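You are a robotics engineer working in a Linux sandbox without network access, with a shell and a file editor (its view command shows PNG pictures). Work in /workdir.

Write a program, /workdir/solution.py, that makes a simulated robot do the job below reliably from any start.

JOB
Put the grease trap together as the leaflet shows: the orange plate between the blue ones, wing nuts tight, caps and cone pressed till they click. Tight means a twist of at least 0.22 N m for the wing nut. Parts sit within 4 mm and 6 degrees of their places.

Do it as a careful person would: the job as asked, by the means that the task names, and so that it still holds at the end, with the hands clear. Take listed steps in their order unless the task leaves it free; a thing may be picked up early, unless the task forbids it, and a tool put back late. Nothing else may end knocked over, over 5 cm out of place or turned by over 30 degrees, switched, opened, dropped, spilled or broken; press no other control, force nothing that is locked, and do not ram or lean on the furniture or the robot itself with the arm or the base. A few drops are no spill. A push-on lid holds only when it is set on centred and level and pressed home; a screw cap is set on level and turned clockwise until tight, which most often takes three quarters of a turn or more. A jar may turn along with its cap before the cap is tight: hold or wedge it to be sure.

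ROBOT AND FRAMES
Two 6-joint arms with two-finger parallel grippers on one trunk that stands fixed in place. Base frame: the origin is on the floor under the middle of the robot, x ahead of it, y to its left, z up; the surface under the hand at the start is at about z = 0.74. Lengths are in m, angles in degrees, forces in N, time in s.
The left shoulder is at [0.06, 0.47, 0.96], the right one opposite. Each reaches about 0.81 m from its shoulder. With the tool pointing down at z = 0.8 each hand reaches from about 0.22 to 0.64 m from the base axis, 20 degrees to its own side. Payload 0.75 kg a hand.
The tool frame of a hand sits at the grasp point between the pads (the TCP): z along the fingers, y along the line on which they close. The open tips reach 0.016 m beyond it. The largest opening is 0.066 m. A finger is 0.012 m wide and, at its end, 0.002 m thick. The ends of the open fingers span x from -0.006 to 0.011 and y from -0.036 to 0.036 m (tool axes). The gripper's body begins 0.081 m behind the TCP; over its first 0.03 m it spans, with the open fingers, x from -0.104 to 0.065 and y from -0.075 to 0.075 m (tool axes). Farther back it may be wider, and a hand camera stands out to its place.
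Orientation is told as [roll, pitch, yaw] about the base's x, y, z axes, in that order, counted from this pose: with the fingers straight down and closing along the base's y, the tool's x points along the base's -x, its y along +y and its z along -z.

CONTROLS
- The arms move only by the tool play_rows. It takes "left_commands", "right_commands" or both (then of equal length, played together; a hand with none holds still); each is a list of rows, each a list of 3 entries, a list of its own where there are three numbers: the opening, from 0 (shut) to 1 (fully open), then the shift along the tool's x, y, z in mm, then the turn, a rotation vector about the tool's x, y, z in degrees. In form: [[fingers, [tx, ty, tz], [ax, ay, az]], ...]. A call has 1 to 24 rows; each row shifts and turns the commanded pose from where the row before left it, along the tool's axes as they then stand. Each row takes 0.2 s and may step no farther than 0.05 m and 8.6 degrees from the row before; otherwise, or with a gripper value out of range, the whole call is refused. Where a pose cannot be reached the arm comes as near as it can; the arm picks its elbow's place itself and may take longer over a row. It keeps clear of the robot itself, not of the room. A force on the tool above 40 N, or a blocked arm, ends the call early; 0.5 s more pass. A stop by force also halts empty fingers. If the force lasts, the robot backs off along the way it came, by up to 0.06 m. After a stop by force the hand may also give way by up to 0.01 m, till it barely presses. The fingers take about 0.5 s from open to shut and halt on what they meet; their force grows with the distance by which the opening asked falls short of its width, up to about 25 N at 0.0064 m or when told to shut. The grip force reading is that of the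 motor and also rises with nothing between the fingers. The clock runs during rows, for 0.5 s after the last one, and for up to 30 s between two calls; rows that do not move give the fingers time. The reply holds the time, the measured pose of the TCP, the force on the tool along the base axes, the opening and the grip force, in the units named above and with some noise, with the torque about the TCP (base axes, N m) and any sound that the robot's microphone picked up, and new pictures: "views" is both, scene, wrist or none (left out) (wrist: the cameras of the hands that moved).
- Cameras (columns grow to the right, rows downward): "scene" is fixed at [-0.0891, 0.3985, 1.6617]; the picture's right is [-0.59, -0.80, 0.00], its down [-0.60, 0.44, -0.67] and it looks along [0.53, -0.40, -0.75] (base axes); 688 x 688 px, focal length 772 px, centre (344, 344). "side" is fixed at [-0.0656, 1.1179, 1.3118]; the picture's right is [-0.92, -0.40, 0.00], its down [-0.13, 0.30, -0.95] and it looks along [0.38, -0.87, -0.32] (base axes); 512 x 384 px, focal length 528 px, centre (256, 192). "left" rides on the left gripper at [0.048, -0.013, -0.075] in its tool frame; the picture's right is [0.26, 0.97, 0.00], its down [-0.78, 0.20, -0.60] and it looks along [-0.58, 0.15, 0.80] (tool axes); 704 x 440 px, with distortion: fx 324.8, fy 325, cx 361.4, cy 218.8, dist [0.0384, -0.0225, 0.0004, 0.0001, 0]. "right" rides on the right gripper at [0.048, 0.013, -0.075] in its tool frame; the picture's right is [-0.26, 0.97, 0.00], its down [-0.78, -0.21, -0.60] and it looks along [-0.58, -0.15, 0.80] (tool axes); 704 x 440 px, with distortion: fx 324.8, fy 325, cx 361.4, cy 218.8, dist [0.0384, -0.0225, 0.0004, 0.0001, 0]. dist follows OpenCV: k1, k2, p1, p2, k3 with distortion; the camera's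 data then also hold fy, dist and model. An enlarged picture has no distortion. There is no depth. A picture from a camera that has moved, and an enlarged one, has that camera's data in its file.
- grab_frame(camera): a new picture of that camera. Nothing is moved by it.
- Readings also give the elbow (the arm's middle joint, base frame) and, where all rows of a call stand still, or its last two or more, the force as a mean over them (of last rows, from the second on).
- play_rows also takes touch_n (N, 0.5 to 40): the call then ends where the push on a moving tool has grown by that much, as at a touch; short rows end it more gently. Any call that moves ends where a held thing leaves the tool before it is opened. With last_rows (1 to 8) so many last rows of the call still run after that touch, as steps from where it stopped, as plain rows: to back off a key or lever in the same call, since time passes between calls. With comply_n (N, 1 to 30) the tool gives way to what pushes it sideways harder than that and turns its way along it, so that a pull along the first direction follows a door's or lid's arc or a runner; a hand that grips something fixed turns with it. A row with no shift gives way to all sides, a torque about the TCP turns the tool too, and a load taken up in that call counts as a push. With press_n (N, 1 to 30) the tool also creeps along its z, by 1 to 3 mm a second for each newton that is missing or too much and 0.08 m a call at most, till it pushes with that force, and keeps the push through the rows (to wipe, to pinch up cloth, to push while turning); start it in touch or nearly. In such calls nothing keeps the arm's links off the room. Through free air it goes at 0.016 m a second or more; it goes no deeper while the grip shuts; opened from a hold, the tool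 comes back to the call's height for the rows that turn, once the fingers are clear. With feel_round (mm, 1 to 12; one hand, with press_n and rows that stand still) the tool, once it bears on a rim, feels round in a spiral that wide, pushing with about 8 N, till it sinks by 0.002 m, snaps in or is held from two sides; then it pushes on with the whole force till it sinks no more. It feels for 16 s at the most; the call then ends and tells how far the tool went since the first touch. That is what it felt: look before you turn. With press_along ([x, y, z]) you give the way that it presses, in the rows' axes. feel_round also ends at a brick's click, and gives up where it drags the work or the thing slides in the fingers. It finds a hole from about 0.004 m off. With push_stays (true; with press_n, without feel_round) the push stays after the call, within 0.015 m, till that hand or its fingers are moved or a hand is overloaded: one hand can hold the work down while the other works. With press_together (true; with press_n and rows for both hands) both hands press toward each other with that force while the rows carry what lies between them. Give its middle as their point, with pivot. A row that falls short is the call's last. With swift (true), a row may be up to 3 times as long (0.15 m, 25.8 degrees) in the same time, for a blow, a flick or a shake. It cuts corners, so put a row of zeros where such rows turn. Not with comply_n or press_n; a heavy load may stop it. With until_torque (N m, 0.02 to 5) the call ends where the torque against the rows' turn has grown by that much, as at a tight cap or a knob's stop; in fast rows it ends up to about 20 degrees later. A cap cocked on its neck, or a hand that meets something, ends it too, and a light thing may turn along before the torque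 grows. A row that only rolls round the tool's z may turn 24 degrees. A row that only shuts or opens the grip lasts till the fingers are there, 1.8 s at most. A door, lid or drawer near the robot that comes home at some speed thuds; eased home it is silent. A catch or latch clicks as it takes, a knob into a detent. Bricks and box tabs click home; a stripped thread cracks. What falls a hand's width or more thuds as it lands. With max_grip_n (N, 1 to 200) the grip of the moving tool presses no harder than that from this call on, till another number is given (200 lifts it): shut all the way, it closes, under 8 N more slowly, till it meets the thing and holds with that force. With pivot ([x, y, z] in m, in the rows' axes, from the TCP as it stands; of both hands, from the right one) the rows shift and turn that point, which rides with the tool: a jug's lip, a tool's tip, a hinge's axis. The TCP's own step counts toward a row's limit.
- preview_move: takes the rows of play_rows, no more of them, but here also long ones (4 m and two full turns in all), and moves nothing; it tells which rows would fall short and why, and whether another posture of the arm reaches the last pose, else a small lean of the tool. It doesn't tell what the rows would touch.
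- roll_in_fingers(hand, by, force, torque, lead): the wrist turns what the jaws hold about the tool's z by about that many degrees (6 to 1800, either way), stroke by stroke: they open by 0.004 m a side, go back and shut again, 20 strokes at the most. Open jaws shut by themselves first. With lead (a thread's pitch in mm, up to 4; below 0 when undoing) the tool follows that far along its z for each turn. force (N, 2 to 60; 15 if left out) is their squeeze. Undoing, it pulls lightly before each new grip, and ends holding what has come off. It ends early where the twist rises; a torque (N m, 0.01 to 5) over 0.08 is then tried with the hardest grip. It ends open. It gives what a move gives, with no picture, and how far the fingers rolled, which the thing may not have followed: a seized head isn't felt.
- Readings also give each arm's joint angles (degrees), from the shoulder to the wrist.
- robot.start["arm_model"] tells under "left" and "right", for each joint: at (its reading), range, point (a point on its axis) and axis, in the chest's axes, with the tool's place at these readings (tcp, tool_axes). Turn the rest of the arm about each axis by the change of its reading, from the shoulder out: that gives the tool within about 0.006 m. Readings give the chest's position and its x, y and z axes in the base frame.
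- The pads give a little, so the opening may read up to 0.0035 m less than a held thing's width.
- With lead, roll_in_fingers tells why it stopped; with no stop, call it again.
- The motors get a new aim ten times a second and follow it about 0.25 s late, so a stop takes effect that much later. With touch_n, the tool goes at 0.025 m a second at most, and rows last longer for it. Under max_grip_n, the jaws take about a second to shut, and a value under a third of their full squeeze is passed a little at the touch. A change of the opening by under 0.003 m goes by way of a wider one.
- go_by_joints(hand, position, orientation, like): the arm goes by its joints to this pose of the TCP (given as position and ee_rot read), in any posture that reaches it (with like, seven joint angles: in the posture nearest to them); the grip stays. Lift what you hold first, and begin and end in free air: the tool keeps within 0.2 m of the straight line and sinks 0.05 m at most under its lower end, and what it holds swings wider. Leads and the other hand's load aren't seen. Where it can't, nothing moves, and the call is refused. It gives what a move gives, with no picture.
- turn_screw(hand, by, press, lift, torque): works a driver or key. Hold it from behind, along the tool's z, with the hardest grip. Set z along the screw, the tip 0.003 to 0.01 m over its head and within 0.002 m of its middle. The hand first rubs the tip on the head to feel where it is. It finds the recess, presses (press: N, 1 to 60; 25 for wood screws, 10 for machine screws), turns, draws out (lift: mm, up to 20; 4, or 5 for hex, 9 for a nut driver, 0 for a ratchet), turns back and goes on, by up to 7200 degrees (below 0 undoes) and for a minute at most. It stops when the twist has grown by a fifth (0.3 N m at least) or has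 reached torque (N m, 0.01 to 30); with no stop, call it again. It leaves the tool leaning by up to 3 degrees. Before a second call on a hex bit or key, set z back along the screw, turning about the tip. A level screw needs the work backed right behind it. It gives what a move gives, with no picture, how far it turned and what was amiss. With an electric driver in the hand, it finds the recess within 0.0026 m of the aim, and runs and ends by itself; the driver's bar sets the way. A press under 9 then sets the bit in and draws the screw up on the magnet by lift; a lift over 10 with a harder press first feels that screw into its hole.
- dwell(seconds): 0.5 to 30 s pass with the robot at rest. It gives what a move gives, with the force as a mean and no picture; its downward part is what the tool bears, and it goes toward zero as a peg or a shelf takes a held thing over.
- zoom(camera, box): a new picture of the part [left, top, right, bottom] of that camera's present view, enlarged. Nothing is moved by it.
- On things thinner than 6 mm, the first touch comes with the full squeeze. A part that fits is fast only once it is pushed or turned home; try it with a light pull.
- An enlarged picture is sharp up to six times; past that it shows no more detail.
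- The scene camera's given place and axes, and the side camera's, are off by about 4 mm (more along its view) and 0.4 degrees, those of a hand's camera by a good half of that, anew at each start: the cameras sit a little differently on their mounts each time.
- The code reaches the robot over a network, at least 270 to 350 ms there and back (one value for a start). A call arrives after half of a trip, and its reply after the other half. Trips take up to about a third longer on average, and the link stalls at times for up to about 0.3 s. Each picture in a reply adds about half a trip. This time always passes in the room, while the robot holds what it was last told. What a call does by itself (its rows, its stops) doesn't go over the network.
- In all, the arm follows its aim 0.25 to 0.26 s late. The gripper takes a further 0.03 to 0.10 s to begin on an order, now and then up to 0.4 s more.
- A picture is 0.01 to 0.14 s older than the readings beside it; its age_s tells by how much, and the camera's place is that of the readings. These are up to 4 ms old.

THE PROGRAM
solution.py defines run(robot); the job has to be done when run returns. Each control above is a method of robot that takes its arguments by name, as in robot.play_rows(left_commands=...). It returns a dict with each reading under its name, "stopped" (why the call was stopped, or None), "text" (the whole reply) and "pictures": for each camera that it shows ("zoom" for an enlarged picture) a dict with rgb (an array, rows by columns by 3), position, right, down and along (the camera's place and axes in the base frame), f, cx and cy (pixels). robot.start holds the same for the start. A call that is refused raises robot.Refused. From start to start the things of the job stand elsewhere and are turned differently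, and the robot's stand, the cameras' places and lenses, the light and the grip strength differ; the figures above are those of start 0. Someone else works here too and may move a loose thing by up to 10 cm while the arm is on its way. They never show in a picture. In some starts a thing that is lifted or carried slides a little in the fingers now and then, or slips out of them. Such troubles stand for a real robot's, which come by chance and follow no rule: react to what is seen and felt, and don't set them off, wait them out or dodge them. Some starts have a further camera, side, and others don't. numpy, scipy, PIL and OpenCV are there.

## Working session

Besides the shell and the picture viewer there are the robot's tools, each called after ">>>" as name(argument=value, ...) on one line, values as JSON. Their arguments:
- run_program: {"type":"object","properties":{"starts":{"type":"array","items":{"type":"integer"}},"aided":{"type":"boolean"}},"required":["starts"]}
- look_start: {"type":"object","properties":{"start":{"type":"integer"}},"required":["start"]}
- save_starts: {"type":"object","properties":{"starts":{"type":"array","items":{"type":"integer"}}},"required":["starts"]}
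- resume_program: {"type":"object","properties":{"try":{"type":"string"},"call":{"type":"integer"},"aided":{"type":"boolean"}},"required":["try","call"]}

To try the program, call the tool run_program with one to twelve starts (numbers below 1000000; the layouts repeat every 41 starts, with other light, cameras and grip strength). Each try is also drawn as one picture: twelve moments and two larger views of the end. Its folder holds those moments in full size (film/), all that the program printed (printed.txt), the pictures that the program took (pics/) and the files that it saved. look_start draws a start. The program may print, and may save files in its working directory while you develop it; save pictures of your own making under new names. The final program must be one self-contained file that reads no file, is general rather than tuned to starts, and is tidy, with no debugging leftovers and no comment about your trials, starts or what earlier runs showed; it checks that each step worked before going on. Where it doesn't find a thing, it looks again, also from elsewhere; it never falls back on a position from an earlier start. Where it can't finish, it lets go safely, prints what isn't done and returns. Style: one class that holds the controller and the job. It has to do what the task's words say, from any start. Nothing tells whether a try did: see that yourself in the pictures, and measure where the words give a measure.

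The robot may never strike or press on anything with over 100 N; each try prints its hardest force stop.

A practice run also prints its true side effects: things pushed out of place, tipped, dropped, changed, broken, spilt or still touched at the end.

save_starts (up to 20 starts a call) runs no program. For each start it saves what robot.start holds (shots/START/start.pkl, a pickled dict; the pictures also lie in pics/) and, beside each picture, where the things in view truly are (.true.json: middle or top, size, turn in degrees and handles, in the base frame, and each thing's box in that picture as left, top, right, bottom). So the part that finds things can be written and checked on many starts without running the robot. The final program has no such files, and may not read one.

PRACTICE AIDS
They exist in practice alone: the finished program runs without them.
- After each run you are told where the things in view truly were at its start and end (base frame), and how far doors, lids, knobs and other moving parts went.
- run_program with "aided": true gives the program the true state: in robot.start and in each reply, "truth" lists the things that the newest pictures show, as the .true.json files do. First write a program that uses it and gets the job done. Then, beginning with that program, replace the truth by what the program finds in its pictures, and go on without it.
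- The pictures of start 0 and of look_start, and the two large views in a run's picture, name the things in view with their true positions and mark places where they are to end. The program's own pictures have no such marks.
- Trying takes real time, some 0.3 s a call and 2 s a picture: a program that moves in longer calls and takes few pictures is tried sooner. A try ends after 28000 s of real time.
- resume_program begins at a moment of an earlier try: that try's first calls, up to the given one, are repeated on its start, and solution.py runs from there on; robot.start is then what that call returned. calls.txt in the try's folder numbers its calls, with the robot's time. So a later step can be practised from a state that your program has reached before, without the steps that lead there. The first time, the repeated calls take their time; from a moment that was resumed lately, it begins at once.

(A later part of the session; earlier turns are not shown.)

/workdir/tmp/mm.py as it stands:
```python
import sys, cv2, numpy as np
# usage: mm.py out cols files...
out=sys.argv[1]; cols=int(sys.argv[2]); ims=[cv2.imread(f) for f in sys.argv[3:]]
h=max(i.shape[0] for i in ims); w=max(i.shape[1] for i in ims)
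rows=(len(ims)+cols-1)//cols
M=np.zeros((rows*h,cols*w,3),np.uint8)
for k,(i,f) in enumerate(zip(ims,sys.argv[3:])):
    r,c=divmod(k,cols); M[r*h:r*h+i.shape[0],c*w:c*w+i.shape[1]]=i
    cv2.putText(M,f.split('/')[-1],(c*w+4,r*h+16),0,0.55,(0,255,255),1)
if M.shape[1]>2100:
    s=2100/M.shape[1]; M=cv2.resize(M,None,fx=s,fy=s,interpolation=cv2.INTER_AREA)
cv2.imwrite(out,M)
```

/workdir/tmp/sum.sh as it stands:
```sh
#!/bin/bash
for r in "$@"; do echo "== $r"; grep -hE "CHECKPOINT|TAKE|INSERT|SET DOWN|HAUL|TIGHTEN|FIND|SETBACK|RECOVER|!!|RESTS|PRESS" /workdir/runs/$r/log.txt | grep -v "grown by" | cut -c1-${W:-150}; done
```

```bash
cd /workdir; W=170 tmp/sum.sh 034_start62 | head -50; W=170 tmp/sum.sh 034_start63 | head -120; cat tmp/fake_n1.txt | cut -c1-700
```

```text
== 034_start62
[2 t0 r5] FIND {'rack', 'basket', 'baffle out', 'cone', 'cap', 'lid', 'vent', 'pipe', 'baffle in', 'weir', 'nut in', 'tank', 'nut out'}
[22 t61 r113] CHECKPOINT surveyed
[22 t61 r115] TAKE basket left tilt 0 cost 0.1
[33 t86 r150] SET DOWN basket left [0.41 0.33 0.74]
[46 t109 r189] TAKE cap right tilt 20 cost 0.9
[58 t141 r228] SET DOWN cap right [ 0.42 -0.23  0.74]
[72 t170 r276] TAKE nut in left tilt 10 cost 0.7
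[84 t202 r309] SET DOWN nut in left [0.48 0.29 0.74]
[97 t228 r358] TAKE nut out right tilt 0 cost 0.2
[106 t255 r391] SET DOWN nut out right [ 0.55 -0.27  0.74]
[119 t280 r446] TAKE pipe left tilt 49 cost 7.8
[127 t316 r479] SETBACK the fingers missed the pipe
[128 t317 r481] CHECKPOINT setback
[128 t317 r481] RECOVER
[132 t324 r503] TAKE pipe left tilt 49 cost 8.9
[141 t351 r532] SET DOWN pipe left [ 0.36 -0.21  0.74]
[154 t378 r590] SETBACK there is no room for the cone
[155 t394 r602] CHECKPOINT setback
[155 t394 r602] RECOVER
[159 t400 r621] SETBACK there is no room for the cone
[160 t414 r631] CHECKPOINT setback
[160 t414 r631] RECOVER
[160 t414 r643] SETBACK there is no room for the cone
[161 t427 r654] CHECKPOINT setback
[161 t427 r654] RECOVER
[161 t427 r665] SETBACK there is no room for the cone
[162 t439 r673] CHECKPOINT setback
[162 t439 r673] RECOVER
[162 t439 r686] SETBACK there is no room for the cone
[163 t452 r695] CHECKPOINT setback
[163 t452 r695] RECOVER
[163 t452 r708] SETBACK there is no room for the cone
[164 t465 r718] CHECKPOINT setback
[164 t465 r718] RECOVER
[164 t465 r731] SETBACK there is no room for the cone
[165 t479 r743] CHECKPOINT setback
[165 t479 r743] RECOVER
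[165 t479 r754] SETBACK there is no room for the cone
[166 t491 r763] CHECKPOINT setback
[166 t491 r763] RECOVER
[166 t491 r775] SETBACK there is no room for the cone
[167 t503 r784] CHECKPOINT setback
[167 t503 r784] RECOVER
[167 t503 r797] SETBACK there is no room for the cone
[168 t516 r806] CHECKPOINT setback
[168 t516 r806] RECOVER
[168 t516 r820] SETBACK there is no room for the cone
[169 t530 r830] CHECKPOINT setback
[169 t530 r830] RECOVER
== 034_start63
[2 t0 r5] FIND {'nut out', 'nut in', 'vent', 'pipe', 'cap', 'basket', 'lid', 'weir', 'tank', 'cone', 'baffle in', 'baffle out', 'rack'}
[28 t80 r134] CHECKPOINT surveyed
[28 t80 r142] TAKE cap right tilt 10 cost 0.5
[41 t116 r186] SET DOWN cap right [ 0.47 -0.23  0.74]
[54 t145 r238] TAKE nut in left tilt 0 cost 0.2
[66 t180 r277] SET DOWN nut in left [0.39 0.43 0.74]
[79 t207 r323] TAKE nut out right tilt 0 cost 0.0
[88 t236 r359] SET DOWN nut out right [ 0.53 -0.27  0.74]
[101 t261 r403] TAKE cone right tilt 0 cost 0.0
[108 t280 r428] SET DOWN cone right [ 0.39 -0.21  0.74]
[121 t304 r466] CHECKPOINT haul
[121 t304 r466] HAUL [0.39 0.02 0.74]
[151 t364 r553] CHECKPOINT hauled
[151 t364 r553] TAKE basket left tilt 0 cost 0.2
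[160 t388 r582] INSERT basket
[185 t427 r640] RESTS -0.1
[191 t436 r653] CHECKPOINT basket
[191 t436 r654] TAKE baffle in left tilt 10 cost 2.3
[198 t452 r679] INSERT baffle in
[228 t498 r747] RESTS -1.3
[234 t506 r759] CHECKPOINT baffle in
[234 t506 r759] TAKE baffle out left tilt 28 cost 2.0
[241 t521 r782] INSERT baffle out
[273 t570 r858] RESTS -0.7
[279 t579 r869] CHECKPOINT baffle out
[279 t579 r869] TAKE weir left tilt 20 cost 0.7
[287 t596 r891] INSERT weir
[317 t642 r956] RESTS -1.2
[323 t651 r966] CHECKPOINT weir
[323 t651 r969] TAKE pipe right tilt 10 cost 0.8
[333 t680 r999] INSERT pipe
[343 t706 r1036]   !! play_rows stopped in row 4 (right hand): it sank and bears again, or is held from two sides; the commanded pose is now the measured one {'the right 
[343 t706 r1036] PRESS 9 height -0.4 clicked set() [ 5.9   7.4   5.4  -0.16  0.22 -0.04]
[345 t707 r1041] RESTS -1.7
[351 t719 r1055] CHECKPOINT pipe
[351 t719 r1055] TAKE cap right tilt 0 cost 0.3
[359 t739 r1077] INSERT cap
[374 t766 r1118]   !! play_rows None {'heard': 'snap'}
[374 t766 r1118] RESTS 0.4
[379 t774 r1126] CHECKPOINT cap
[379 t774 r1126] TAKE lid right tilt 20 cost 1.0
[387 t792 r1143] INSERT lid
[411 t832 r1199] RESTS 0.7
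[417 t842 r1209] CHECKPOINT lid
[417 t842 r1210] TAKE nut in left tilt 0 cost 1.3
[427 t865 r1232] INSERT nut in
[440 t894 r1280]   !! play_rows stopped in row 4 (left hand): it sank and bears again, or is held from two sides; the commanded pose is now the measured one {'the left to
[440 t894 r1280] PRESS 5 height 6.8 clicked {'cap'} [ 0.3  -0.7   4.1  -0.03 -0.22 -0.05]
[442 t895 r1284] RESTS 7.2
[449 t909 r1302] CHECKPOINT tighten nut in
[449 t909 r1302] TIGHTEN nut in
[469 t971 r1386]   !! play_rows stopped in row 5 (left hand): the torque grew by the amount asked; the commanded pose is now the measured one {}
[470 t972 r1388] SETBACK the fingers missed the hub of the nut in
[471 t973 r1391] CHECKPOINT setback
[471 t973 r1391] RECOVER
[476 t981 r1399] CHECKPOINT tighten nut in
[476 t981 r1399] TIGHTEN nut in
[478 t984 r1405] SETBACK not where it was: tank
[479 t988 r1409] CHECKPOINT setback
[479 t988 r1409] RECOVER
[483 t995 r1415] FIND {'tank'}
[488 t1016 r1443] CHECKPOINT tighten nut in
[488 t1016 r1443] TIGHTEN nut in
[490 t1021 r1452] SETBACK not where it was: nut in
[491 t1025 r1454] CHECKPOINT setback
[491 t1025 r1454] RECOVER
[495 t1032 r1459] FIND {'nut in'}
[503 t1059 r1500] TAKE nut in left tilt 0 cost 1.6
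[506 t1069 r1512] CHECKPOINT tighten nut in
[506 t1069 r1512] TIGHTEN nut in
[534 t1151 r1643]   !! play_rows stopped in row 12 (left hand): the torque grew by the amount asked; the commanded pose is now the measured one {}
[545 t1168 r1673] CHECKPOINT nut in
[545 t1168 r1673] TAKE nut out right tilt 0 cost 1.3
[559 t1198 r1707] INSERT nut out
[573 t1238 r1793]   !! play_rows stopped in row 4 (right hand): it sank and bears again, or is held from two sides; the commanded pose is now the measured one {'the right
[573 t1238 r1793] PRESS 5 height 4.7 clicked {'cap'} [-0.8  -1.9   0.3   0.08 -0.21  0.01]
[575 t1239 r1798] RESTS 8.5
[582 t1255 r1827] CHECKPOINT tighten nut out
[582 t1255 r1827] TIGHTEN nut out
[620 t1381 r2011]   !! play_rows stopped in row 9 (right hand): the torque grew by the amount asked; the commanded pose is now the measured one {}
[631 t1398 r2035] CHECKPOINT nut out
[631 t1398 r2036] TAKE cone right tilt 35 cost 2.3
[639 t1418 r2056] INSERT cone
[656 t1451 r2114]   !! play_rows None {'heard': 'snap'}
[656 t1451 r2114] RESTS 0.6
[661 t1459 r2127] CHECKPOINT cone
[661 t1459 r2129] TAKE vent right tilt 35 cost 4.4
[670 t1482 r2161] INSERT vent
[690 t1525 r2249]   !! play_rows None {'heard': 'snap'}
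[690 t1525 r2249] RESTS -3.9
[695 t1533 r2262] CHECKPOINT vent
12/1 ok t1353 c602 p105 cpu46 >basket:l0 >pipe:r0 >cap:r10 >nut in:l35 >cone:r0 HAUL[0.39 0.02]@304 *nudge vent* [not where it was: vent]
13/1 ok t1298 c599 p107 cpu37 >basket:l0 >pipe:r0 >cap:r0 >nut in:r0 >nut in:l0 HAUL[0.36 0.02]@241 *nudge basket* [not where it was: basket] *nudge basket* [not where it was: basket] *nudge cone* [not where it was: cone]
14/1 ok t1369 c630 p113 cpu48 >basket:l0 >pipe:r10 >cap:r28 >nut in:l0 >cone:r0 >vent:r0 >nut out:r0 HAUL[0.39 0.02]@343 *nudge lid* [not where it was: lid]
15/1 ok t1322 c598 p106 cpu56 >basket:l0 >cap:r28 >nut in:l10 >nut out:r20 *nudge cone* >cone:r0 [not where it was: cone] >cone:r10 HAUL[0.39 0.02]@310 *nudge cap* [not where it was: cap]
16/1 ok t1333 c602 p106 cpu69 >basket:l0 >pipe:r10 >cap:r10 *nudge nut in* >nut in:l42 [not where it was: nut in] >nut in:l10 >cone:r0 HAUL[0.39 0.02]@303 *nudge pipe* [not where it was: pipe]
17/1 ok t1399 c628 p110 cpu81 >basket:l0 >pipe:r20 *nudge cap* >cap:r28 [not where it was: cap] >cap:r0 >nut in:l20 >nut out:r10 *nudge cone* >cone:r0 [not where it was: cone] >cone:r0 HAUL[0.39 0.02]@383
18/1 ok t1368 c615 p109 cpu90 >basket:l0 >cap:r28 >nut in:l28 >cone:r0 >pipe:l0 HAUL[0.38 0.02]@293 *nudge nut out* [not where it was: nut out] >nut out:r10
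19/1 FAIL t379 c148 p26 cpu332 >basket:l10 >cap:r0 *nudge nut in* >nut in:r10 [not where it was: nut in] *nudge nut in* >nut in:r10 [not where it was: nut in] *nudge nut in* >nut in:l45 [not where it was: nut in] >nut in:l42 >nut out:r0 >cone:r0 *nudge tank* HAUL[0.42 0.02]@337 [not where it was: tank] [the tank can't be brought within reach] [the tank can't be brought within reach] [the tank can't be brought within reach]
20/1 ok t1418 c638 p114 cpu61 >basket:l0 >pipe:r45 >cap:r20 >nut in:l10 >nut out:r45 >cone:r0 *nudge vent* >vent:r0 [not where it was: vent] >vent:r0 HAUL[0.39 0.02]@404 *nudge vent* [not where it was: vent]
21/1 ok t1292 c603 p108 cpu51 >basket:l0 >cap:r20 >nut in:l0 >nut out:r0 >cone:r0 >pipe:l49 HAUL[0.39 0.02]@304
22/1 ok t1244 c570 p101 cpu65 *nudge cap* >cap:r10 [not where it was: cap] >cap:r0 >nut in:l0 >nut out:r0 >cone:r0 HAUL[0.39 0.02]@258
23/1 ok t1361 c618 p109 cpu60 >pipe:r35 >cap:r10 >nut in:l10 >nut out:r0 >cone:r0 >vent:r10 *nudge nut in* >nut in:l10 [not where it was: nut in] HAUL[0.39 0.02]@349
24/1 ok t1437 c631 p109 cpu58 >basket:l10 *nudge pipe* >pipe:l0 [not where it was: pipe] >pipe:r35 *nudge cap* >cap:r20 [not where it was: cap] >cap:r10 >nut in:l42 >cone:r0 *nudge tank* HAUL[0.38 0.02]@344 [not where it was: tank] HAUL[0.38 0.02]@391 *nudge cap* [not where it was: cap] *nudge cap* [not where it was: cap]
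25/1 ok t1357 c614 p108 cpu46 >pipe:r49 >cap:r20 >nut in:l0 >nut out:r0 >cone:r0 >vent:r0 HAUL[0.39 0.02]@325
26/1 ok t1376 c619 p109 cpu48 >basket:l0 >pipe:r20 >cap:r10 >nut in:l28 *nudge nut out* >nut out:r0 [not where it was: nut out] >nut out:r10 >cone:r0 HAUL[0.38 0.02]@365
27/1 ok t1318 c610 p109 cpu48 *nudge basket* >basket:l0 [not where it was: basket] >basket:l0 >cap:r20 >nut in:l10 >nut out:r0 >cone:r0 >pipe:l28 HAUL[0.39 0.02]@331
28/1 ok t1391 c634 p111 cpu61 >basket:l0 >pipe:r10 >cap:r20 >nut in:l28 >nut out:r0 >cone:r0 HAUL[0.39 0.02]@301 *nudge lid* [not where it was: lid] *nudge nut in* [not where it was: nut in] *nudge nut in* [not where it was: nut in] <<touch right take:vent ['lid'] op50>>
29/1 ok t1373 c625 p111 cpu51 >basket:l0 >cap:r20 >nut in:l10 >nut out:r0 >cone:r0 >pipe:l49 HAUL[0.39 0.02]@308 *nudge lid* [not where it was: lid] *nudge lid* [not where it was: lid] *nudge nut in* [not where it was: nut in]
30/1 ok t1489 c657 p114 cpu54 >basket:l0 >cap:r0 *nudge nut in* >nut in:l0 [not where it was: nut in] *nudge nut in* >nut in:l0 [not where it was: nut in] >nut in:l0 >cone:r0 >pipe:l0 >pipe:r0 >nut out:r10 HAUL[0.39 0.02]@477
31/1 ok t1508 c665 p115 cpu52 >basket:l0 >cap:r10 >nut in:l10 >nut out:r0 >cone:r0 >pipe:l28 HAUL[0.39 0.02]@358 *nudge cap* [not where it was: cap] *nudge nut in* [not where it was: nut in] >nut in:l28 *nudge cone* [not where it was: cone]
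32/1 ok t1301 c597 p106 cpu36 >basket:l0 >pipe:r10 >cap:r20 >nut in:l10 *nudge nut out* >nut out:r20 [not where it was: nut out] >cone:r0 HAUL[0.39 0.02]@290 *nudge basket* [not where it was: basket]
33/1 ok t1347 c618 p110 cpu41 >basket:l0 >pipe:r10 >cap:r20 >nut in:l10 >nut out:r28 >cone:r0 HAUL[0.39 0.02]@302 *nudge basket* [not where it was: basket] *nudge basket* [not where it was: basket]
34/1 ok t1344 c599 p105 cpu53 >basket:l0 >pipe:r10 *nudge cap* >cap:r20 [not where it was: cap] >cap:r20 >nut in:l35 >cone:r0 HAUL[0.39 0.02]@323
35/1 ok t1251 c580 p104 cpu44 >basket:l0 >cap:r0 >nut in:l28 >lid:r0 >nut out:r0 HAUL[0.42 0.02]@254
36/1 ok t1363 c606 p105 cpu51 >cap:r35 >nut in:l0 >nut out:r0 >cone:r10 *nudge pipe* >pipe:l49 [not where it was: pipe] >pipe:r49 HAUL[0.39 0.02]@333
37/1 ok t1437 c637 p111 cpu45 >basket:l0 >pipe:r42 >cap:r20 *nudge nut in* >nut in:l20 [not where it was: nut in] >nut in:l0 >nut out:r28 >cone:r0 HAUL[0.39 0.02]@366 *nudge vent* [not where it was: vent] *nudge vent* [not where it was: vent]
38/1 ok t1339 c608 p109 cpu44 >basket:l0 *nudge pipe* >pipe:r28 [not where it was: pipe] >pipe:r10 >cap:r10 >nut in:l20 >nut out:r10 >cone:r0 HAUL[0.39 0.02]@340
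39/1 ok t1359 c604 p105 cpu50 >cap:r0 *nudge nut in* >nut in:l0 [not where it was: nut in] >nut in:l20 >nut out:r0 >cone:r0 >vent:r0 HAUL[0.39 0.02]@329
40/1 ok t1362 c634 p113 cpu44 >cap:r20 >nut in:l0 >nut out:r0 >cone:r0 >vent:r0 >pipe:l10 >pipe:r0 HAUL[0.39 0.02]@342 *nudge basket* [not where it was: basket]
ok 28.0 of 29 mean time 1360.8642857142859
```

View /workdir/runs/034_start63/film.png

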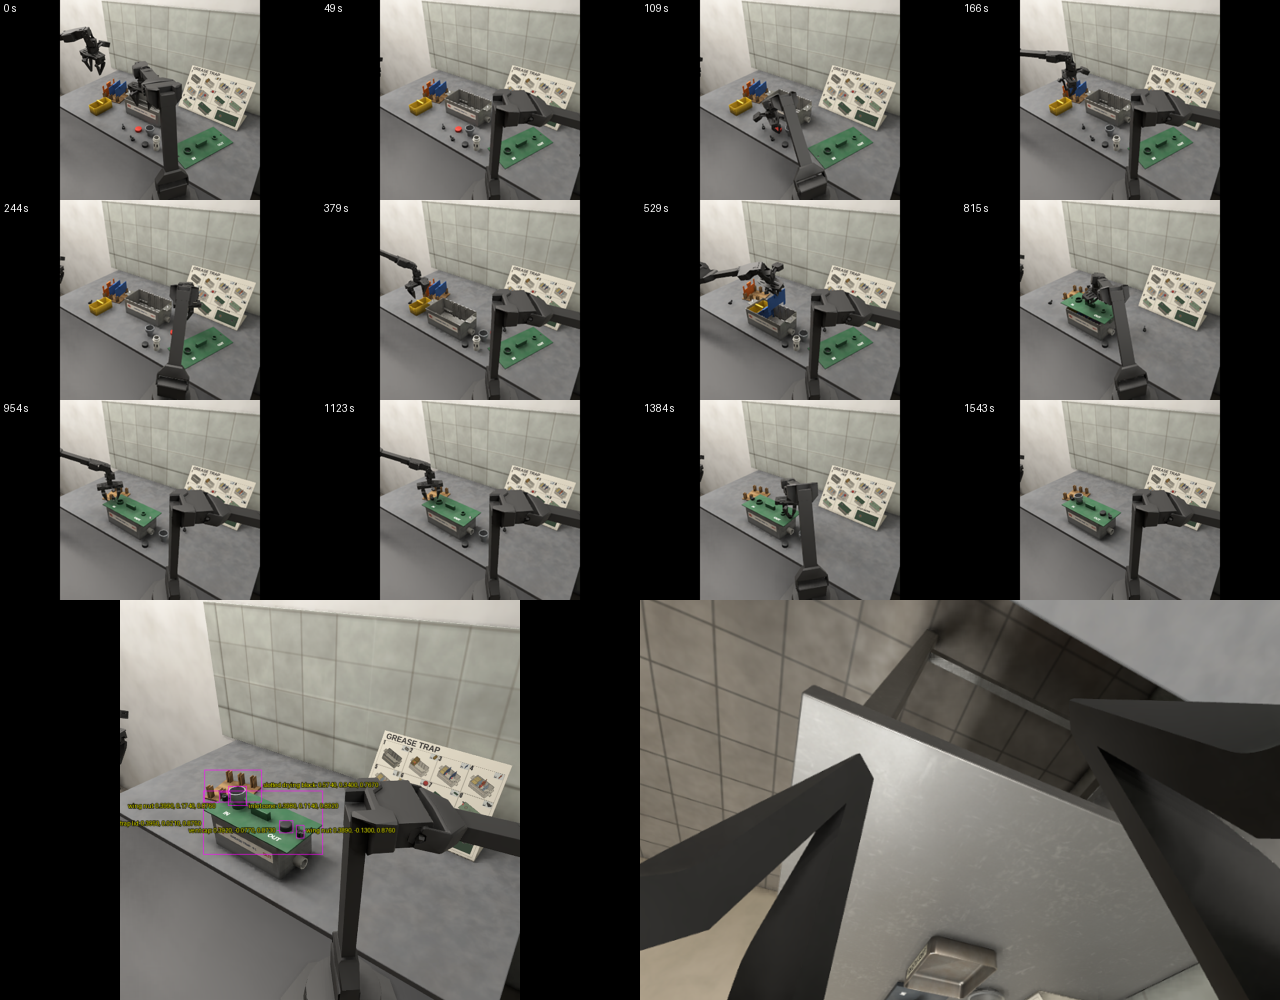

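```bash
cd /workdir && sed -n '/TAKE pipe left/,/no room/p' runs/034_start62/log.txt | cut -c1-200 | head -70; echo; sed -n '/^\[449 .*TIGHTEN/,/^\[510 /p' runs/034_start63/log.txt | cut -c1-190
```

```text
[119 t280 r446] TAKE pipe left tilt 49 cost 7.8
[121 t302 r464]  drive r 25 to [ 0.23 -0.68  0.96] miss [-2.11  3.83  3.12] [-0.6 -0.6 -0.3] F [ 5.3 -5.4  1.7] op 65.5 {'rest': 2}
[123 t310 r470]  drive l 25 to [0.49 0.22 0.88] miss [ 1.08  2.43 -6.89] [0.8 0.5 0.3] F [-6.2  6.5  1.9] op 65.6 {'rest': 2}
[124 t310 r472] picture v034_left.jpg
[124 t310 r472]    tank       ok  m0.77 n101 s4 step [ 0.43 -0.87 -0.09] [ 0.11 -0.35  0.29] 
[124 t310 r473]    rack       ok  m0.72 n453 s3 step [ 2.02 -0.26  0.1 ] [ 0.07  0.1  -0.22] 
[124 t310 r473]    pipe       ok  m0.80 n218 s9 step [ 0.8  -0.26 -0.07] [-0.11  0.28 -1.91] 
[124 t310 r473]    nut in     ok  m0.87 n47 s1 step [0.13 0.32 0.03] [ 0.02 -0.06 -0.12] 
[125 t313 r476]  drive l  3 to [0.49 0.22 0.85] miss [ 0.97 -1.03 -0.11] [ 0.   0.1 -0. ] F [ 0.3 -1.   2.6] op 44.7 
[126 t315 r478]  drive l  2 to [0.49 0.22 0.83] miss [-0.01  0.52 -0.65] [-0.2 -0.1  0.3] F [ 0.  -1.1  2.5] op 44.7 
[127 t316 r479]  opening 0 [36.4]
[127 t316 r479] SETBACK the fingers missed the pipe
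[128 t317 r481] CHECKPOINT setback
[128 t317 r481] RECOVER
[129 t319 r483]  drive l  1 to [0.49 0.22 0.83] miss [ 0.  -0.1  0. ] [ 0. -0. -0.] F [ 0.8 -0.7 -1.1] op 36.4 {'free': False}
[130 t320 r484]  opening 44.4 [44.2]
[131 t322 r486]  drive l  5 to [0.49 0.22 0.86] miss [-1.21 -0.17 -1.58] [-0.3  0.3  0.3] F [ 1.4 -0.2 -4.2] op 44.2 
[132 t324 r488]  drive l  3 to [0.49 0.22 0.88] miss [-0.35 -0.03 -1.3 ] [ 0.2  0.2 -0. ] F [ 2.5 -1.  -4.9] op 66.2 {'rest': 2}
[132 t324 r503] TAKE pipe left tilt 49 cost 8.9
[133 t340 r515]  drive l  2 to [0.49 0.22 0.88] miss [ 0.99 -0.65  3.23] [-0.  -0.5 -0.2] F [-2.6  1.9  3.1] op 66.2 {'rest': 2}
[134 t340 r517] picture v035_left.jpg
[134 t340 r517]    tank       ok  m0.64 n198 s3 step [ 1.06  0.49 -0.5 ] [ 0.16 -0.15  0.38] 
[134 t340 r518]    rack       ok  m0.74 n475 s4 step [ 0.98 -0.56 -0.3 ] [-0.04  0.09 -0.17] 
[134 t340 r518]    pipe       ok  m0.83 n143 s4 step [ 0.15 -0.06 -0.12] [-0.    0.24 -1.03] 
[134 t340 r518]    nut in     BAD m0.88 n20 s0 step [0.08 0.12 0.06] [ 0.02  0.03 -0.05] 
[135 t344 r521]  drive l  4 to [0.49 0.22 0.85] miss [ 0.22 -0.11 -0.49] [ 0.2 -0.1 -0.1] F [ 0.9 -1.1  2.8] op 44.9 
[136 t345 r522]  drive l  2 to [0.49 0.22 0.83] miss [-1.05  0.05 -2.09] [-0.1  0.2 -0.2] F [-1.2  0.9  3. ] op 44.9 
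[137 t346 r523]  drive l  1 to [0.49 0.22 0.83] miss [-1.02  0.55 -1.4 ] [ 0.4  0.4 -0.2] F [-1.1  2.2 -2.5] op 44.9 
[138 t348 r524]  drive l  1 to [0.49 0.22 0.83] miss [-0.47  0.24  0.31] [0.  0.1 0.4] F [-0.5  0.7 -3.3] op 44.9 
[139 t349 r526]  opening 0 [30.3]
[140 t351 r528]  drive l  4 to [0.49 0.22 0.86] miss [-1.8   0.62 -0.97] [-0.1  0.5  0.1] F [ 1.2 -1.9 -5.9] op 30.3 {'rest': 2}
[141 t351 r530] picture v036_left.jpg
[141 t351 r531]    tank       ok  m0.70 n139 s11 step [ 1.09 -0.23 -0.49] [ 0.12 -0.67  0.39] 
[141 t351 r532]    rack       ok  m0.76 n331 s9 step [ 0.13 -0.5  -0.79] [-0.    0.33 -0.27] 
[141 t351 r532]    pipe       ok  m0.79 n312 s3 step [-1.05  0.19  1.7 ] [ 0.04  0.67 -0.7 ] 
[141 t351 r532] SET DOWN pipe left [ 0.36 -0.21  0.74]
[143 t363 r552]  drive l 36 to [ 0.36 -0.2   0.86] miss [ 3.1   2.38 -9.67] [ 1.4 -0.7  0.3] F [-1.7  5.4  2.1] op 30.3 {'rest': 2}
[144 t363 r555] picture v037_left.jpg
[144 t363 r555]    tank       ok  m0.57 n46 s1 step [ 0.73  0.3  -1.36] [0.07 0.11 0.08] 
[144 t363 r555]    lid        ok  m0.78 n301 s3 step [-1.72  0.21  0.25] [-0.03 -0.02 -0.14] 
[144 t363 r556]    pipe       ok  m0.67 n314 s1 step [-0.05  0.17 -0.03] [ 0.08 -0.06 -0.48] 
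[145 t366 r559]  drive l  1 to [ 0.36 -0.2   0.85] miss [ 0.12 -0.77 -1.83] [0.1 0.5 0.1] F [  8.6 -21.   -4.5] op 30.3 
[146 t368 r561]  drive l  2 to [ 0.36 -0.2   0.83] miss [0.95 0.74 2.02] [-0.1 -0.3 -0. ] F [ 2.2 -1.8  3.6] op 30.3 
[147 t369 r563]  drive l  1 to [ 0.36 -0.2   0.83] miss [ 0.49  0.53 -1.34] [0.2 0.  0.2] F [-7.2 18.1  1.5] op 30.3 {'free': False}
[148 t370 r565]  drive l  1 to [ 0.36 -0.2   0.83] miss [-0.26 -0.52  1.09] [ 0.1  0.  -0.3] F [-2.5  5.4  5.8] op 30.3 {'free': False}
[149 t372 r567]  drive l  1 to [ 0.36 -0.2   0.83] miss [-0.38 -0.81  4.1 ] [-0.1 -0.1 -0.4] F [-4.  10.8  6.6] op 30.3 {'free': False}
[150 t373 r569]  drive l  1 to [ 0.36 -0.2   0.83] miss [ 0.75 -1.78  2.24] [-0.6 -0.1  0.2] F [  4.  -10.6  -0.4] op 30.3 {'free': False}
[151 t374 r570]  opening 39.0 [39.0]
[152 t376 r571]  drive l  4 to [ 0.36 -0.21  0.85] miss [-0.68 -0.25  1.38] [-0.3  0.1  0.1] F [ 0.9 -0.4 -5. ] op 39.0 
[153 t378 r573]  drive l  3 to [ 0.36 -0.21  0.88] miss [-0.74 -1.1  -0.52] [ 0.1  0.1 -0.1] F [  5.5 -12.5  -4.1] op 65.9 {'rest': 2}
[154 t378 r575] picture v038_left.jpg
[154 t378 r575]    tank       ok  m0.70 n34 s0 step [ 0.03 -0.09 -0.25] [-0.   -0.09 -0.03] 
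[154 t378 r576]    lid        ok  m0.75 n460 s1 step [-0.83  0.09  0.08] [ 0.04  0.12 -0.03] 
[154 t378 r576]    pipe       ok  m0.79 n177 s4 step [-0.28  0.15 -0.59] [ 0.17  0.01 -1.76] 
[154 t378 r590] SETBACK there is no room for the cone

[449 t909 r1302] TIGHTEN nut in
[451 t920 r1310]  drive l 41 to [0.38 0.17 0.91] miss [-0.32  0.99  4.56] [-0.1  0.4 -0.1] F [ 1.2 -2.1  3.8] op 66.2 {'rest': 2}
[452 t920 r1312] picture v093_left.jpg
[452 t920 r1312]    tank       BAD m0.79 n12 s8 step [ 1.69 -3.05 -0.11] [-0.15 -0.07 -0.1 ] 
[452 t920 r1312]    lid        ok  m0.69 n233 s4 step [ 0.72 -1.93  1.05] [-0.03  0.08 -0.14] 
[452 t920 r1313]    rack       ok  m0.83 n828 s2 step [0.86 0.52 1.08] [ 0.13 -0.13 -0.11] 
[452 t920 r1313]    nut in     ok  m0.69 n174 s1 step [-0.06 -0.05  0.19] [ 0.08 -0.05  0.29] 
[453 t923 r1315]  drive l  4 to [0.38 0.17 0.88] miss [ 0.12 -0.71 -0.17] [-0.1  0.1 -0.2] F [ 1.6 -0.1  3.6] op 57.0 
[454 t928 r1322]  stroke q6 88.5 twist 0.08 T [-0.1  -0.08  0.09] F [-3.6  2.4  8.2] op 18.0 z 0.8837
[456 t933 r1331]  drive l  3 to [0.38 0.17 0.88] miss [-18.15 -14.24  -1.57] [ 0.3  1.1 -3.9] F [-1.3 -6.7  0.6] op 55.3 
[457 t935 r1333]  drive l  3 to [0.38 0.17 0.88] miss [14.57 11.87  0.39] [-0.2 -0.9  3.5] F [-1.1  1.2 -3.9] op 57.3 
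[458 t936 r1334]  drive l  2 to [0.38 0.17 0.88] miss [0.81 0.49 0.68] [-0.  -0.   0.6] F [ 2.7 -2.6 -2.3] op 57.3 
[459 t941 r1343]  stroke q6 89.5 twist 0.14 T [0.05 0.05 0.13] F [ 4.4  0.7 -0.9] op 14.7 z 0.8848
[461 t946 r1347]  drive l  1 to [0.38 0.17 0.88] miss [0.09 0.94 0.57] [ 0.1  0.1 -0.2] F [-7.2  5.2 -0.3] op 57.3 
[462 t950 r1355]  stroke q6 89.0 twist 0.06 T [0.14 0.1  0.05] F [-2.8  6.5  2.6] op 16.9 z 0.8839
[464 t954 r1362] picture v094_left.jpg
[464 t954 r1362]    lid        BAD m0.41 n300 s31 step [-3.85  0.4   0.41] [ 0.8   0.49 -2.28] 
[464 t954 r1363]    nut in     BAD m0.17 n256 s6 step [ 0.29 -3.11  0.3 ] [-0.08 -0.02 -4.29] 
[465 t957 r1365]  drive l  1 to [0.38 0.17 0.88] miss [ 0.87  0.25 -0.7 ] [-0.1 -0.1  0.3] F [ 4.4 -3.9 -2.3] op 57.0 
[466 t964 r1376]  stroke q6 89.5 twist 0.14 T [-0.03 -0.02  0.14] F [3.  3.7 0.6] op 14.4 z 0.8829
[468 t968 r1382]  drive l  1 to [0.38 0.17 0.88] miss [-0.81  0.98 -0.5 ] [ 0.1 -0.   0.1] F [-7.5  6.1  0.5] op 57.1 
[469 t971 r1386]   !! play_rows stopped in row 5 (left hand): the torque grew by the amount asked; the commanded pose is now the measured one {}
[469 t971 r1386]  stroke q6 -60.7 twist -0.04 T [ 0.11  0.27 -0.06] F [0.4 0.3 0.6] op 11.9 z 0.8837
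[470 t972 r1388] SETBACK the fingers missed the hub of the nut in
[471 t973 r1391] CHECKPOINT setback
[471 t973 r1391] RECOVER
[472 t975 r1393]  drive l  1 to [0.38 0.17 0.88] miss [0.02 0.   0.  ] [0.1 0.  0. ] F [-2.6  1.8 -0.2] op 11.8 {'free': False}
[473 t976 r1395]  opening 19.8 [19.4]
[474 t978 r1397]  drive l  5 to [0.38 0.17 0.91] miss [ 0.76 -0.35 -1.49] [ 0.  -0.  -0.3] F [-0.1 -0.6 -5.5] op 19.4 
[475 t980 r1398]  drive l  3 to [0.38 0.17 0.93] miss [-0.06  0.91 -0.68] [ 0.2  0.2 -0.2] F [ 1.1 -0.7 -6.2] op 66.0 {'rest': 2}
[476 t981 r1399] CHECKPOINT tighten nut in
[476 t981 r1399] TIGHTEN nut in
[477 t984 r1402]  drive l  8 to [0.38 0.17 0.91] miss [ 0.87 -0.01  0.97] [-0.  -0.3 -0. ] F [-1.3  0.3  1.6] op 66.0 {'rest': 2}
[478 t984 r1403] picture v095_left.jpg
[478 t984 r1404]    tank       BAD m0.29 n26 s0 step [0.14 0.19 0.34] [ 0.04  0.   -0.05] 
[478 t984 r1404]    lid        BAD m0.41 n270 s30 step [-3.63  3.42  1.2 ] [ 0.94  0.28 -1.45] 
[478 t984 r1405]    rack       ok  m0.83 n825 s1 step [ 1.22 -0.33  1.16] [ 0.07 -0.11 -0.16] 
[478 t984 r1405]    nut in     BAD m0.18 n196 s13 step [ 1.13 -0.46 -4.84] [  0.29  -0.09 -13.27] 
[478 t984 r1405] SETBACK not where it was: tank
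[479 t988 r1409] CHECKPOINT setback
[479 t988 r1409] RECOVER
[480 t990 r1410]  drive l  1 to [0.38 0.17 0.91] miss [-0.09  0.53 -0.32] [ 0.1  0.2 -0. ] F [ 3.4 -2.1  0.3] op 66.0 {'free': False}
[481 t990 r1411]  opening 74.0 [66.0]
[482 t993 r1413]  drive l  5 to [0.38 0.17 0.94] miss [-0.21  0.33 -1.24] [0.2 0.1 0. ] F [ 0.6 -1.2 -5.9] op 66.0 
[483 t995 r1415]  drive l  3 to [0.38 0.17 0.96] miss [ 0.9  -0.02 -0.47] [0.1 0.1 0.1] F [ 0.4 -1.3 -5.8] op 66.0 {'rest': 2}
[483 t995 r1415] FIND {'tank'}
[485 t1003 r1422]  drive l 27 to [0.25 0.54 0.96] miss [-0.    0.02  5.03] [ 0.3 -1.  -0.1] F [0.9 0.9 3.9] op 66.0 {'rest': 2}
[486 t1003 r1424] picture v096_scene.jpg
[486 t1003 r1424]    rack       ok  m0.63 n376 s1 step [ 0.14 -0.14 -0.06] [ 0.03 -0.03  0.02] 
[486 t1003 r1431]   confirm tank scene [0.38 0.02 0.74] 92
[487 t1003 r1437] picture v097_scene.jpg
[487 t1003 r1439]    tank       ok  m0.77 n153 s2 step [0.06 1.01 0.27] [ 0.09  0.02 -0.16] 
[487 t1003 r1440]    lid        ok  m0.79 n886 s6 step [ 0.87 -1.19 -0.32] [0.18 0.44 0.28] 
[487 t1003 r1440]    nut in     ok  m0.47 n100 s7 step [-0.67  1.56  0.54] [-0.69  0.43 -0.88] 
[487 t1003 r1440]   -> True
[488 t1016 r1443] CHECKPOINT tighten nut in
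[488 t1016 r1443] TIGHTEN nut in
[489 t1021 r1448]  drive l 21 to [0.39 0.18 0.91] miss [-0.81 -0.59 -4.79] [0.3 0.3 0.2] F [-7.   6.3 -1.6] op 66.0 {'rest': 2}
[490 t1021 r1449] picture v098_left.jpg
[490 t1021 r1450]    tank       BAD m0.78 n12 s4 step [1.94 0.44 0.27] [-0.02 -0.08 -0.11] 
[490 t1021 r1450]    lid        ok  m0.70 n236 s3 step [ 0.79 -1.01  0.91] [-0.08  0.07 -0.13] 
[490 t1021 r1451]    rack       ok  m0.84 n859 s2 step [-0.12  0.77  1.07] [ 0.18 -0.04 -0.04] 
[490 t1021 r1452]    nut in     BAD m0.43 n182 s11 step [ 1.26 -0.04  0.33] [-0.03 -0.07 -0.48] 
[490 t1021 r1452] SETBACK not where it was: nut in
[491 t1025 r1454] CHECKPOINT setback
[491 t1025 r1454] RECOVER
[492 t1027 r1455]  drive l  1 to [0.39 0.18 0.91] miss [-0.66  0.64  0.08] [0.2 0.2 0. ] F [-2.2  2.3 -1.1] op 66.0 {'free': False}
[493 t1028 r1456]  opening 74.0 [66.0]
[494 t1030 r1458]  drive l  5 to [0.39 0.18 0.93] miss [ 0.09  0.17 -3.27] [ 0.3  0.4 -0.2] F [ 1.6 -1.2 -4.9] op 66.0 
[495 t1032 r1459]  drive l  3 to [0.39 0.18 0.96] miss [ 0.41  1.22 -0.87] [0.3 0.1 0.1] F [ 1.7 -0.9 -5.8] op 66.0 {'rest': 2}
[495 t1032 r1459] FIND {'nut in'}
[497 t1040 r1466]  drive l 27 to [0.25 0.54 0.96] miss [ 0.86 -0.55  4.14] [ 0.3 -0.9 -0.1] F [ 0.1 -0.2  3.2] op 66.0 {'rest': 2}
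[498 t1040 r1468] picture v099_scene.jpg
[498 t1040 r1468]    tank       ok  m0.74 n199 s1 step [-0.02 -0.15  0.01] [ 0.05 -0.04 -0.02] 
[498 t1040 r1469]    rack       ok  m0.76 n269 s1 step [ 0.17 -0.17 -0.08] [ 0.03 -0.03  0.05] 
[498 t1040 r1469]    lid        ok  m0.72 n352 s1 step [-0.07 -0.07 -0.1 ] [ 0.01 -0.01  0.07] 
[499 t1040 r1472] picture v100_scene.jpg
[500 t1040 r1489] picture v101_scene.jpg
[501 t1040 r1491] picture v102_scene.jpg
[501 t1040 r1492]    nut in     ok  m0.71 n220 s6 step [ -9.01 -11.32   8.5 ] [-0.14  0.56  0.35] 
[502 t1059 r1497]  drive l 21 to [0.35 0.22 0.99] miss [ 1.56  1.38 -2.38] [0.2 0.3 0.1] F [-5.6  5.5 -2.6] op 66.0 {'rest': 2}
[503 t1059 r1498] picture v103_left.jpg
[503 t1059 r1499]    tank       BAD m0.86 n22 s1 step [ 0.11 -0.97  0.34] [-0.07  0.   -0.07] 
[503 t1059 r1499]    lid        ok  m0.73 n461 s3 step [0.17 0.17 2.  ] [-0.11  0.1   0.12] 
[503 t1059 r1499]    rack       ok  m0.82 n492 s2 step [ 0.39 -0.03  0.35] [-0.03 -0.08 -0.19] 
[503 t1059 r1499]    nut in     ok  m0.71 n117 s0 step [ 0.56  0.65 -0.66] [ 0.1  -0.05 -0.08] 
[503 t1059 r1500] TAKE nut in left tilt 0 cost 1.6
[504 t1066 r1506]  drive l 17 to [0.4  0.18 0.94] miss [-1.23 -1.58 -0.95] [ 0.   0.1 -0.4] F [-7.6  5.3 -1.2] op 66.0 {'rest': 2}
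[505 t1066 r1509] picture v104_left.jpg
[505 t1066 r1509]    lid        ok  m0.73 n331 s1 step [ 0.69 -0.44  0.34] [-0.1 -0.  -0.1] 
[505 t1066 r1510]    rack       ok  m0.82 n764 s1 step [-0.39  0.57  0.64] [ 0.11 -0.03  0.01] 
[505 t1066 r1510]    nut in     ok  m0.70 n149 s4 step [ 0.39  0.11 -0.41] [-0.29 -0.12 -0.27] 
[506 t1069 r1512] CHECKPOINT tighten nut in
[506 t1069 r1512] TIGHTEN nut in
[507 t1071 r1514]  drive l  3 to [0.39 0.18 0.91] miss [-0.89 -0.13  0.59] [-0.  -0.1  0.1] F [ 1.6 -0.2  3. ] op 66.0 {'rest': 2}
[508 t1071 r1516] picture v105_left.jpg
[508 t1071 r1516]    tank       BAD m0.72 n16 s2 step [ 0.75  0.39 -0.03] [-0.    0.01 -0.09] 
[508 t1071 r1516]    lid        ok  m0.71 n393 s2 step [-0.09 -0.57  0.48] [-0.1   0.1  -0.07] 
[508 t1071 r1517]    rack       ok  m0.83 n827 s1 step [-0.12  0.35  0.68] [ 0.09 -0.03 -0.02] 
[508 t1071 r1517]    nut in     ok  m0.69 n172 s4 step [ 0.66  0.97 -0.01] [-0.35  0.1  -0.62] 
[509 t1075 r1520]  drive l  4 to [0.39 0.18 0.88] miss [-0.4   0.01  0.62] [ 0.1  0.1 -0.2] F [ 0.4 -0.5  3.3] op 57.1 
[510 t1080 r1529]  stroke q6 89.4 twist 0.09 T [-0.1  -0.08  0.1 ] F [-2.2  1.5  7.5] op 18.1 z 0.8832
```

```bash
cd /workdir && cat tmp/lays.py; cat tmp/d2.py; ls runs/034_start62/cp*pkl
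```

```text
import sys; sys.path.insert(0,'/workdir/dev')
from lib import *
D=pickle.load(open('/workdir/tmp/truths.pkl','rb'))
def layout(st):
    T=truth(D[st%41]); L={}
    if st%41==35: T.append(('tank',V.frame([.635,-.05,.74],V.rz(-90))))
    for n,t in T:
        if n not in('baffle','nut'): L[n]=t
    b=sorted([t for n,t in T if n=='baffle'],key=lambda t:V.distance(t,L['weir'])); L['baffle in'],L['baffle out']=b[1],b[0]
    b=sorted([t for n,t in T if n=='nut'],key=lambda t:np.linalg.norm(t[:3,3]-V.SHOULDER['left'])); L['nut in'],L['nut out']=b
    return L
def tilt(T): return round(np.degrees(np.arccos(-T[2,2])))
def topview(L,bench,swept=None,title='',L0=None):
    s=500; im=np.full((int(.75*s),int(1.7*s),3),40,np.uint8)
    P=lambda p:np.stack([(.8-p[...,1])*s,(.9-p[...,0])*s],-1).astype(int)
    cv2.rectangle(im,tuple(P(bench[0])),tuple(P(bench[1])),(90,90,90),-1)
    def dots(p,c):
        q=P(p); q=q[(q>=0).all(1)&(q<im.shape[1::-1]).all(1)]; im[q[:,1],q[:,0]]=c
    if swept is not None: dots(swept[swept[:,2]<.865],(130,110,130))
    for n,t in L.items():
        sh=V.shape_of(n); dots(V.apply(t,sh.tree.data),V.PAINTS[sh.paints[0]][::-1] if n not in('tank','cone') else (200,200,170))
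        if L0 and V.distance(L0[n],t)>.001: cv2.line(im,tuple(P(L0[n][:3,3])),tuple(P(t[:3,3])),(0,255,255))
    for h in V.HANDS:
        for r in(.3,.6): cv2.circle(im,tuple(P(V.SHOULDER[h])),int(r*s),(0,120,0))
    cv2.putText(im,title,(5,20),0,.7,(255,255,255)); return im
import sys; sys.path.insert(0,'/workdir/dev')
from fake import *
def load(tag):
    J=Fake.__new__(Fake); J.__dict__.update(pickle.load(open(f'/workdir/tmp/fk/{tag}.pkl','rb'))); return J
if __name__=='__main__':
  for tag in sys.argv[1:]:
    J=load(tag); h,A,B=J.last; held=J.held_by(h); L=V.without(J.layout(),held); a=J.arms[h]
    ld=[V.apply(J.bodies[held].place,V.shape_of(held).cloud)] if held else []
    op=max(a.opening,a.grip*V.WIDEST)
    print(tag,J.log[-2:],held,op)
    for P in (A,B): print('   ',P[:3,3].round(3),'tilt',lays.tilt(P),'q',V.joints_for(h,P).round(),'reach %.3f'%np.linalg.norm(V.wrist_of(h,P)),'gap %.1f'%(1000*V.clearance(L,h,P,op,ld)),[(round(V.strain(h,V.drawn_in(h,V.lifted(P,z),V.REACH)),1),round(1000*V.clearance(L,h,V.drawn_in(h,V.lifted(P,z),V.REACH),op,ld))) for z in (.01,.03,.06,.09,.12,.15)])
runs/034_start62/cp_128_t317.4_setback.pkl
runs/034_start62/cp_155_t393.5_setback.pkl
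runs/034_start62/cp_160_t414.1_setback.pkl
runs/034_start62/cp_161_t427.1_setback.pkl
runs/034_start62/cp_162_t438.9_setback.pkl
runs/034_start62/cp_163_t451.5_setback.pkl
runs/034_start62/cp_164_t465.3_setback.pkl
runs/034_start62/cp_165_t479.0_setback.pkl
runs/034_start62/cp_166_t491.1_setback.pkl
runs/034_start62/cp_167_t503.0_setback.pkl
runs/034_start62/cp_168_t516.1_setback.pkl
runs/034_start62/cp_169_t529.9_setback.pkl
runs/034_start62/cp_170_t543.5_setback.pkl
runs/034_start62/cp_171_t556.1_setback.pkl
runs/034_start62/cp_172_t567.3_setback.pkl
runs/034_start62/cp_173_t581.6_setback.pkl
runs/034_start62/cp_174_t594.8_setback.pkl
runs/034_start62/cp_22_t60.6_surveyed.pkl
```

```bash
cd /workdir && ls runs/034_start63 | grep -v "^v[0-9]\|^cp_" ; sed -n '452,460p' runs/034_start63/calls.txt | cut -c1-700; sed -n '/^\[427 .*INSERT/,/^\[449 /p' runs/034_start63/log.txt | cut -c1-220; python tmp/mm.py tmp/m.jpg 2 runs/034_start63/v093_left.jpg runs/034_start63/v094_left.jpg runs/034_start63/v095_left.jpg runs/034_start63/v098_left.jpg
```

```text
calls.txt
film
film.png
log.txt
pics
printed.txt
solution.py
views.pkl
452 919.9 s zoom
453 923.2 s play_rows
454 927.9 s play_rows
455 931.2 s play_rows
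456 932.9 s play_rows
457 934.6 s play_rows
458 936.0 s play_rows
459 941.1 s play_rows
460 944.4 s play_rows
[427 t865 r1232] INSERT nut in
[428 t871 r1238]  drive l 17 to [0.39 0.17 0.91] miss [-0.65 -0.15 -1.58] [ 0.2  0.1 -0. ] F [-7.4  6.8 -1.9] op 18.0 {'rest': 2}
[429 t871 r1239] picture v086_left.jpg
[429 t871 r1240]    lid        ok  m0.70 n106 s16 step [-1.36  1.02  1.55] [ 0.06 -1.22 -0.13] 
[429 t871 r1240]    rack       ok  m0.83 n590 s6 step [-1.64  0.18 -1.8 ] [-0.04  0.57 -0.01] 
[429 t871 r1240]    nut in     ok  m0.74 n193 s3 step [ 0.17 -0.09 -0.33] [0.64 0.36 0.16] 
[430 t871 r1244] picture v087_scene.jpg
[430 t871 r1244]    tank       ok  m0.86 n39 s2 step [-0.1  -0.5  -0.14] [-0.08  0.04  0.13] 
[430 t871 r1244]    nut in     BAD m0.24 n17 s1 step [-0.29  0.28  0.12] [ 0.02  0.   -0.02] 
[431 t871 r1246] picture v088_left.jpg
[431 t871 r1247]    nut in     ok  m0.74 n191 s1 step [ 0.06 -0.01 -0.1 ] [0.13 0.02 0.12] 
[432 t871 r1250] picture v089_scene.jpg
[432 t871 r1250]    tank       ok  m0.85 n41 s1 step [ 0.03 -0.02 -0.09] [-0.06  0.03  0.04] 
[432 t871 r1250]    nut in     BAD m0.20 n17 s1 step [-0.33  0.26  0.03] [ 0.   -0.02 -0.03] 
[433 t871 r1253] picture v090_left.jpg
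[433 t871 r1253]    nut in     ok  m0.75 n191 s0 step [ 0.03 -0.   -0.06] [0.08 0.02 0.05] 
[434 t877 r1255]  drive l  1 to [0.38 0.17 0.91] miss [0.5  1.5  0.13] [ 0.4  0.1 -0. ] F [ 9.8 -8.  -1.1] op 18.0 
[435 t879 r1257]  drive l  1 to [0.38 0.17 0.9 ] miss [ 0.03  0.65 -1.37] [-0.1 -0.1 -0.1] F [ 3.6 -2.8  1.3] op 18.0 
[436 t880 r1259]  drive l  1 to [0.38 0.17 0.9 ] miss [0.24 0.35 1.52] [-0.1 -0.1 -0.1] F [-7.6  6.  -1. ] op 18.0 
[437 t881 r1261]  drive l  1 to [0.38 0.17 0.9 ] miss [0.42 0.14 1.33] [-0.2 -0.1 -0.1] F [-3.2  2.   1.9] op 18.0 
[438 t882 r1263]  drive l  1 to [0.38 0.17 0.9 ] miss [-0.2   0.38 -1.9 ] [ 0.2  0.2 -0.1] F [-6.2  5.6 -1.1] op 18.0 
[439 t884 r1264]  drive l  1 to [0.38 0.17 0.9 ] miss [-0.11 -0.13 -0.88] [0.1 0.1 0.4] F [ 6.5 -5.6 -1.5] op 18.0 
[440 t894 r1280]   !! play_rows stopped in row 4 (left hand): it sank and bears again, or is held from two sides; the commanded pose is now the measured one {'the left tool went since the first touch': [0.0002, -0.0002, 
[440 t894 r1280] PRESS 5 height 6.8 clicked {'cap'} [ 0.3  -0.7   4.1  -0.03 -0.22 -0.05]
[442 t895 r1284] picture v091_left.jpg
[442 t895 r1284]    nut in     ok  m0.65 n196 s18 step [-0.45  0.73 -0.12] [-0.26 -0.21 -0.1 ] 
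[442 t895 r1284] RESTS 7.2
[443 t899 r1291]  drive l 12 to [0.38 0.17 0.89] miss [-2.52 -0.18  2.11] [-0.1 -0.   0.4] F [-2.4  3.2  2.4] op 18.0 {'free': False}
[444 t900 r1293]  drive l  1 to [0.38 0.17 0.89] miss [-0.07  0.09  0.02] [ 0.1 -0.  -0. ] F [ 1.7 -0.5 -3.7] op 18.0 {'free': False}
[445 t902 r1294]  opening 27.0 [26.9]
[446 t904 r1296]  drive l  6 to [0.38 0.17 0.92] miss [-1.49 -0.01  0.62] [-0.1 -0.   0.1] F [ 0.2  0.  -6.1] op 26.9 
[447 t906 r1298]  drive l  3 to [0.38 0.17 0.94] miss [-0.12 -1.14 -0.13] [-0.2 -0.2  0.1] F [ 0.4 -0.7 -5.4] op 66.2 {'rest': 2}
[448 t906 r1300] picture v092_left.jpg
[448 t906 r1300]    lid        ok  m0.75 n552 s11 step [0.81 2.53 1.62] [-0.06  0.79 -0.04] 
[448 t906 r1300]    nut in     ok  m0.66 n155 s4 step [-0.08 -0.66  0.31] [ 0.27 -0.44  0.9 ] 
[449 t909 r1302] CHECKPOINT tighten nut in
```

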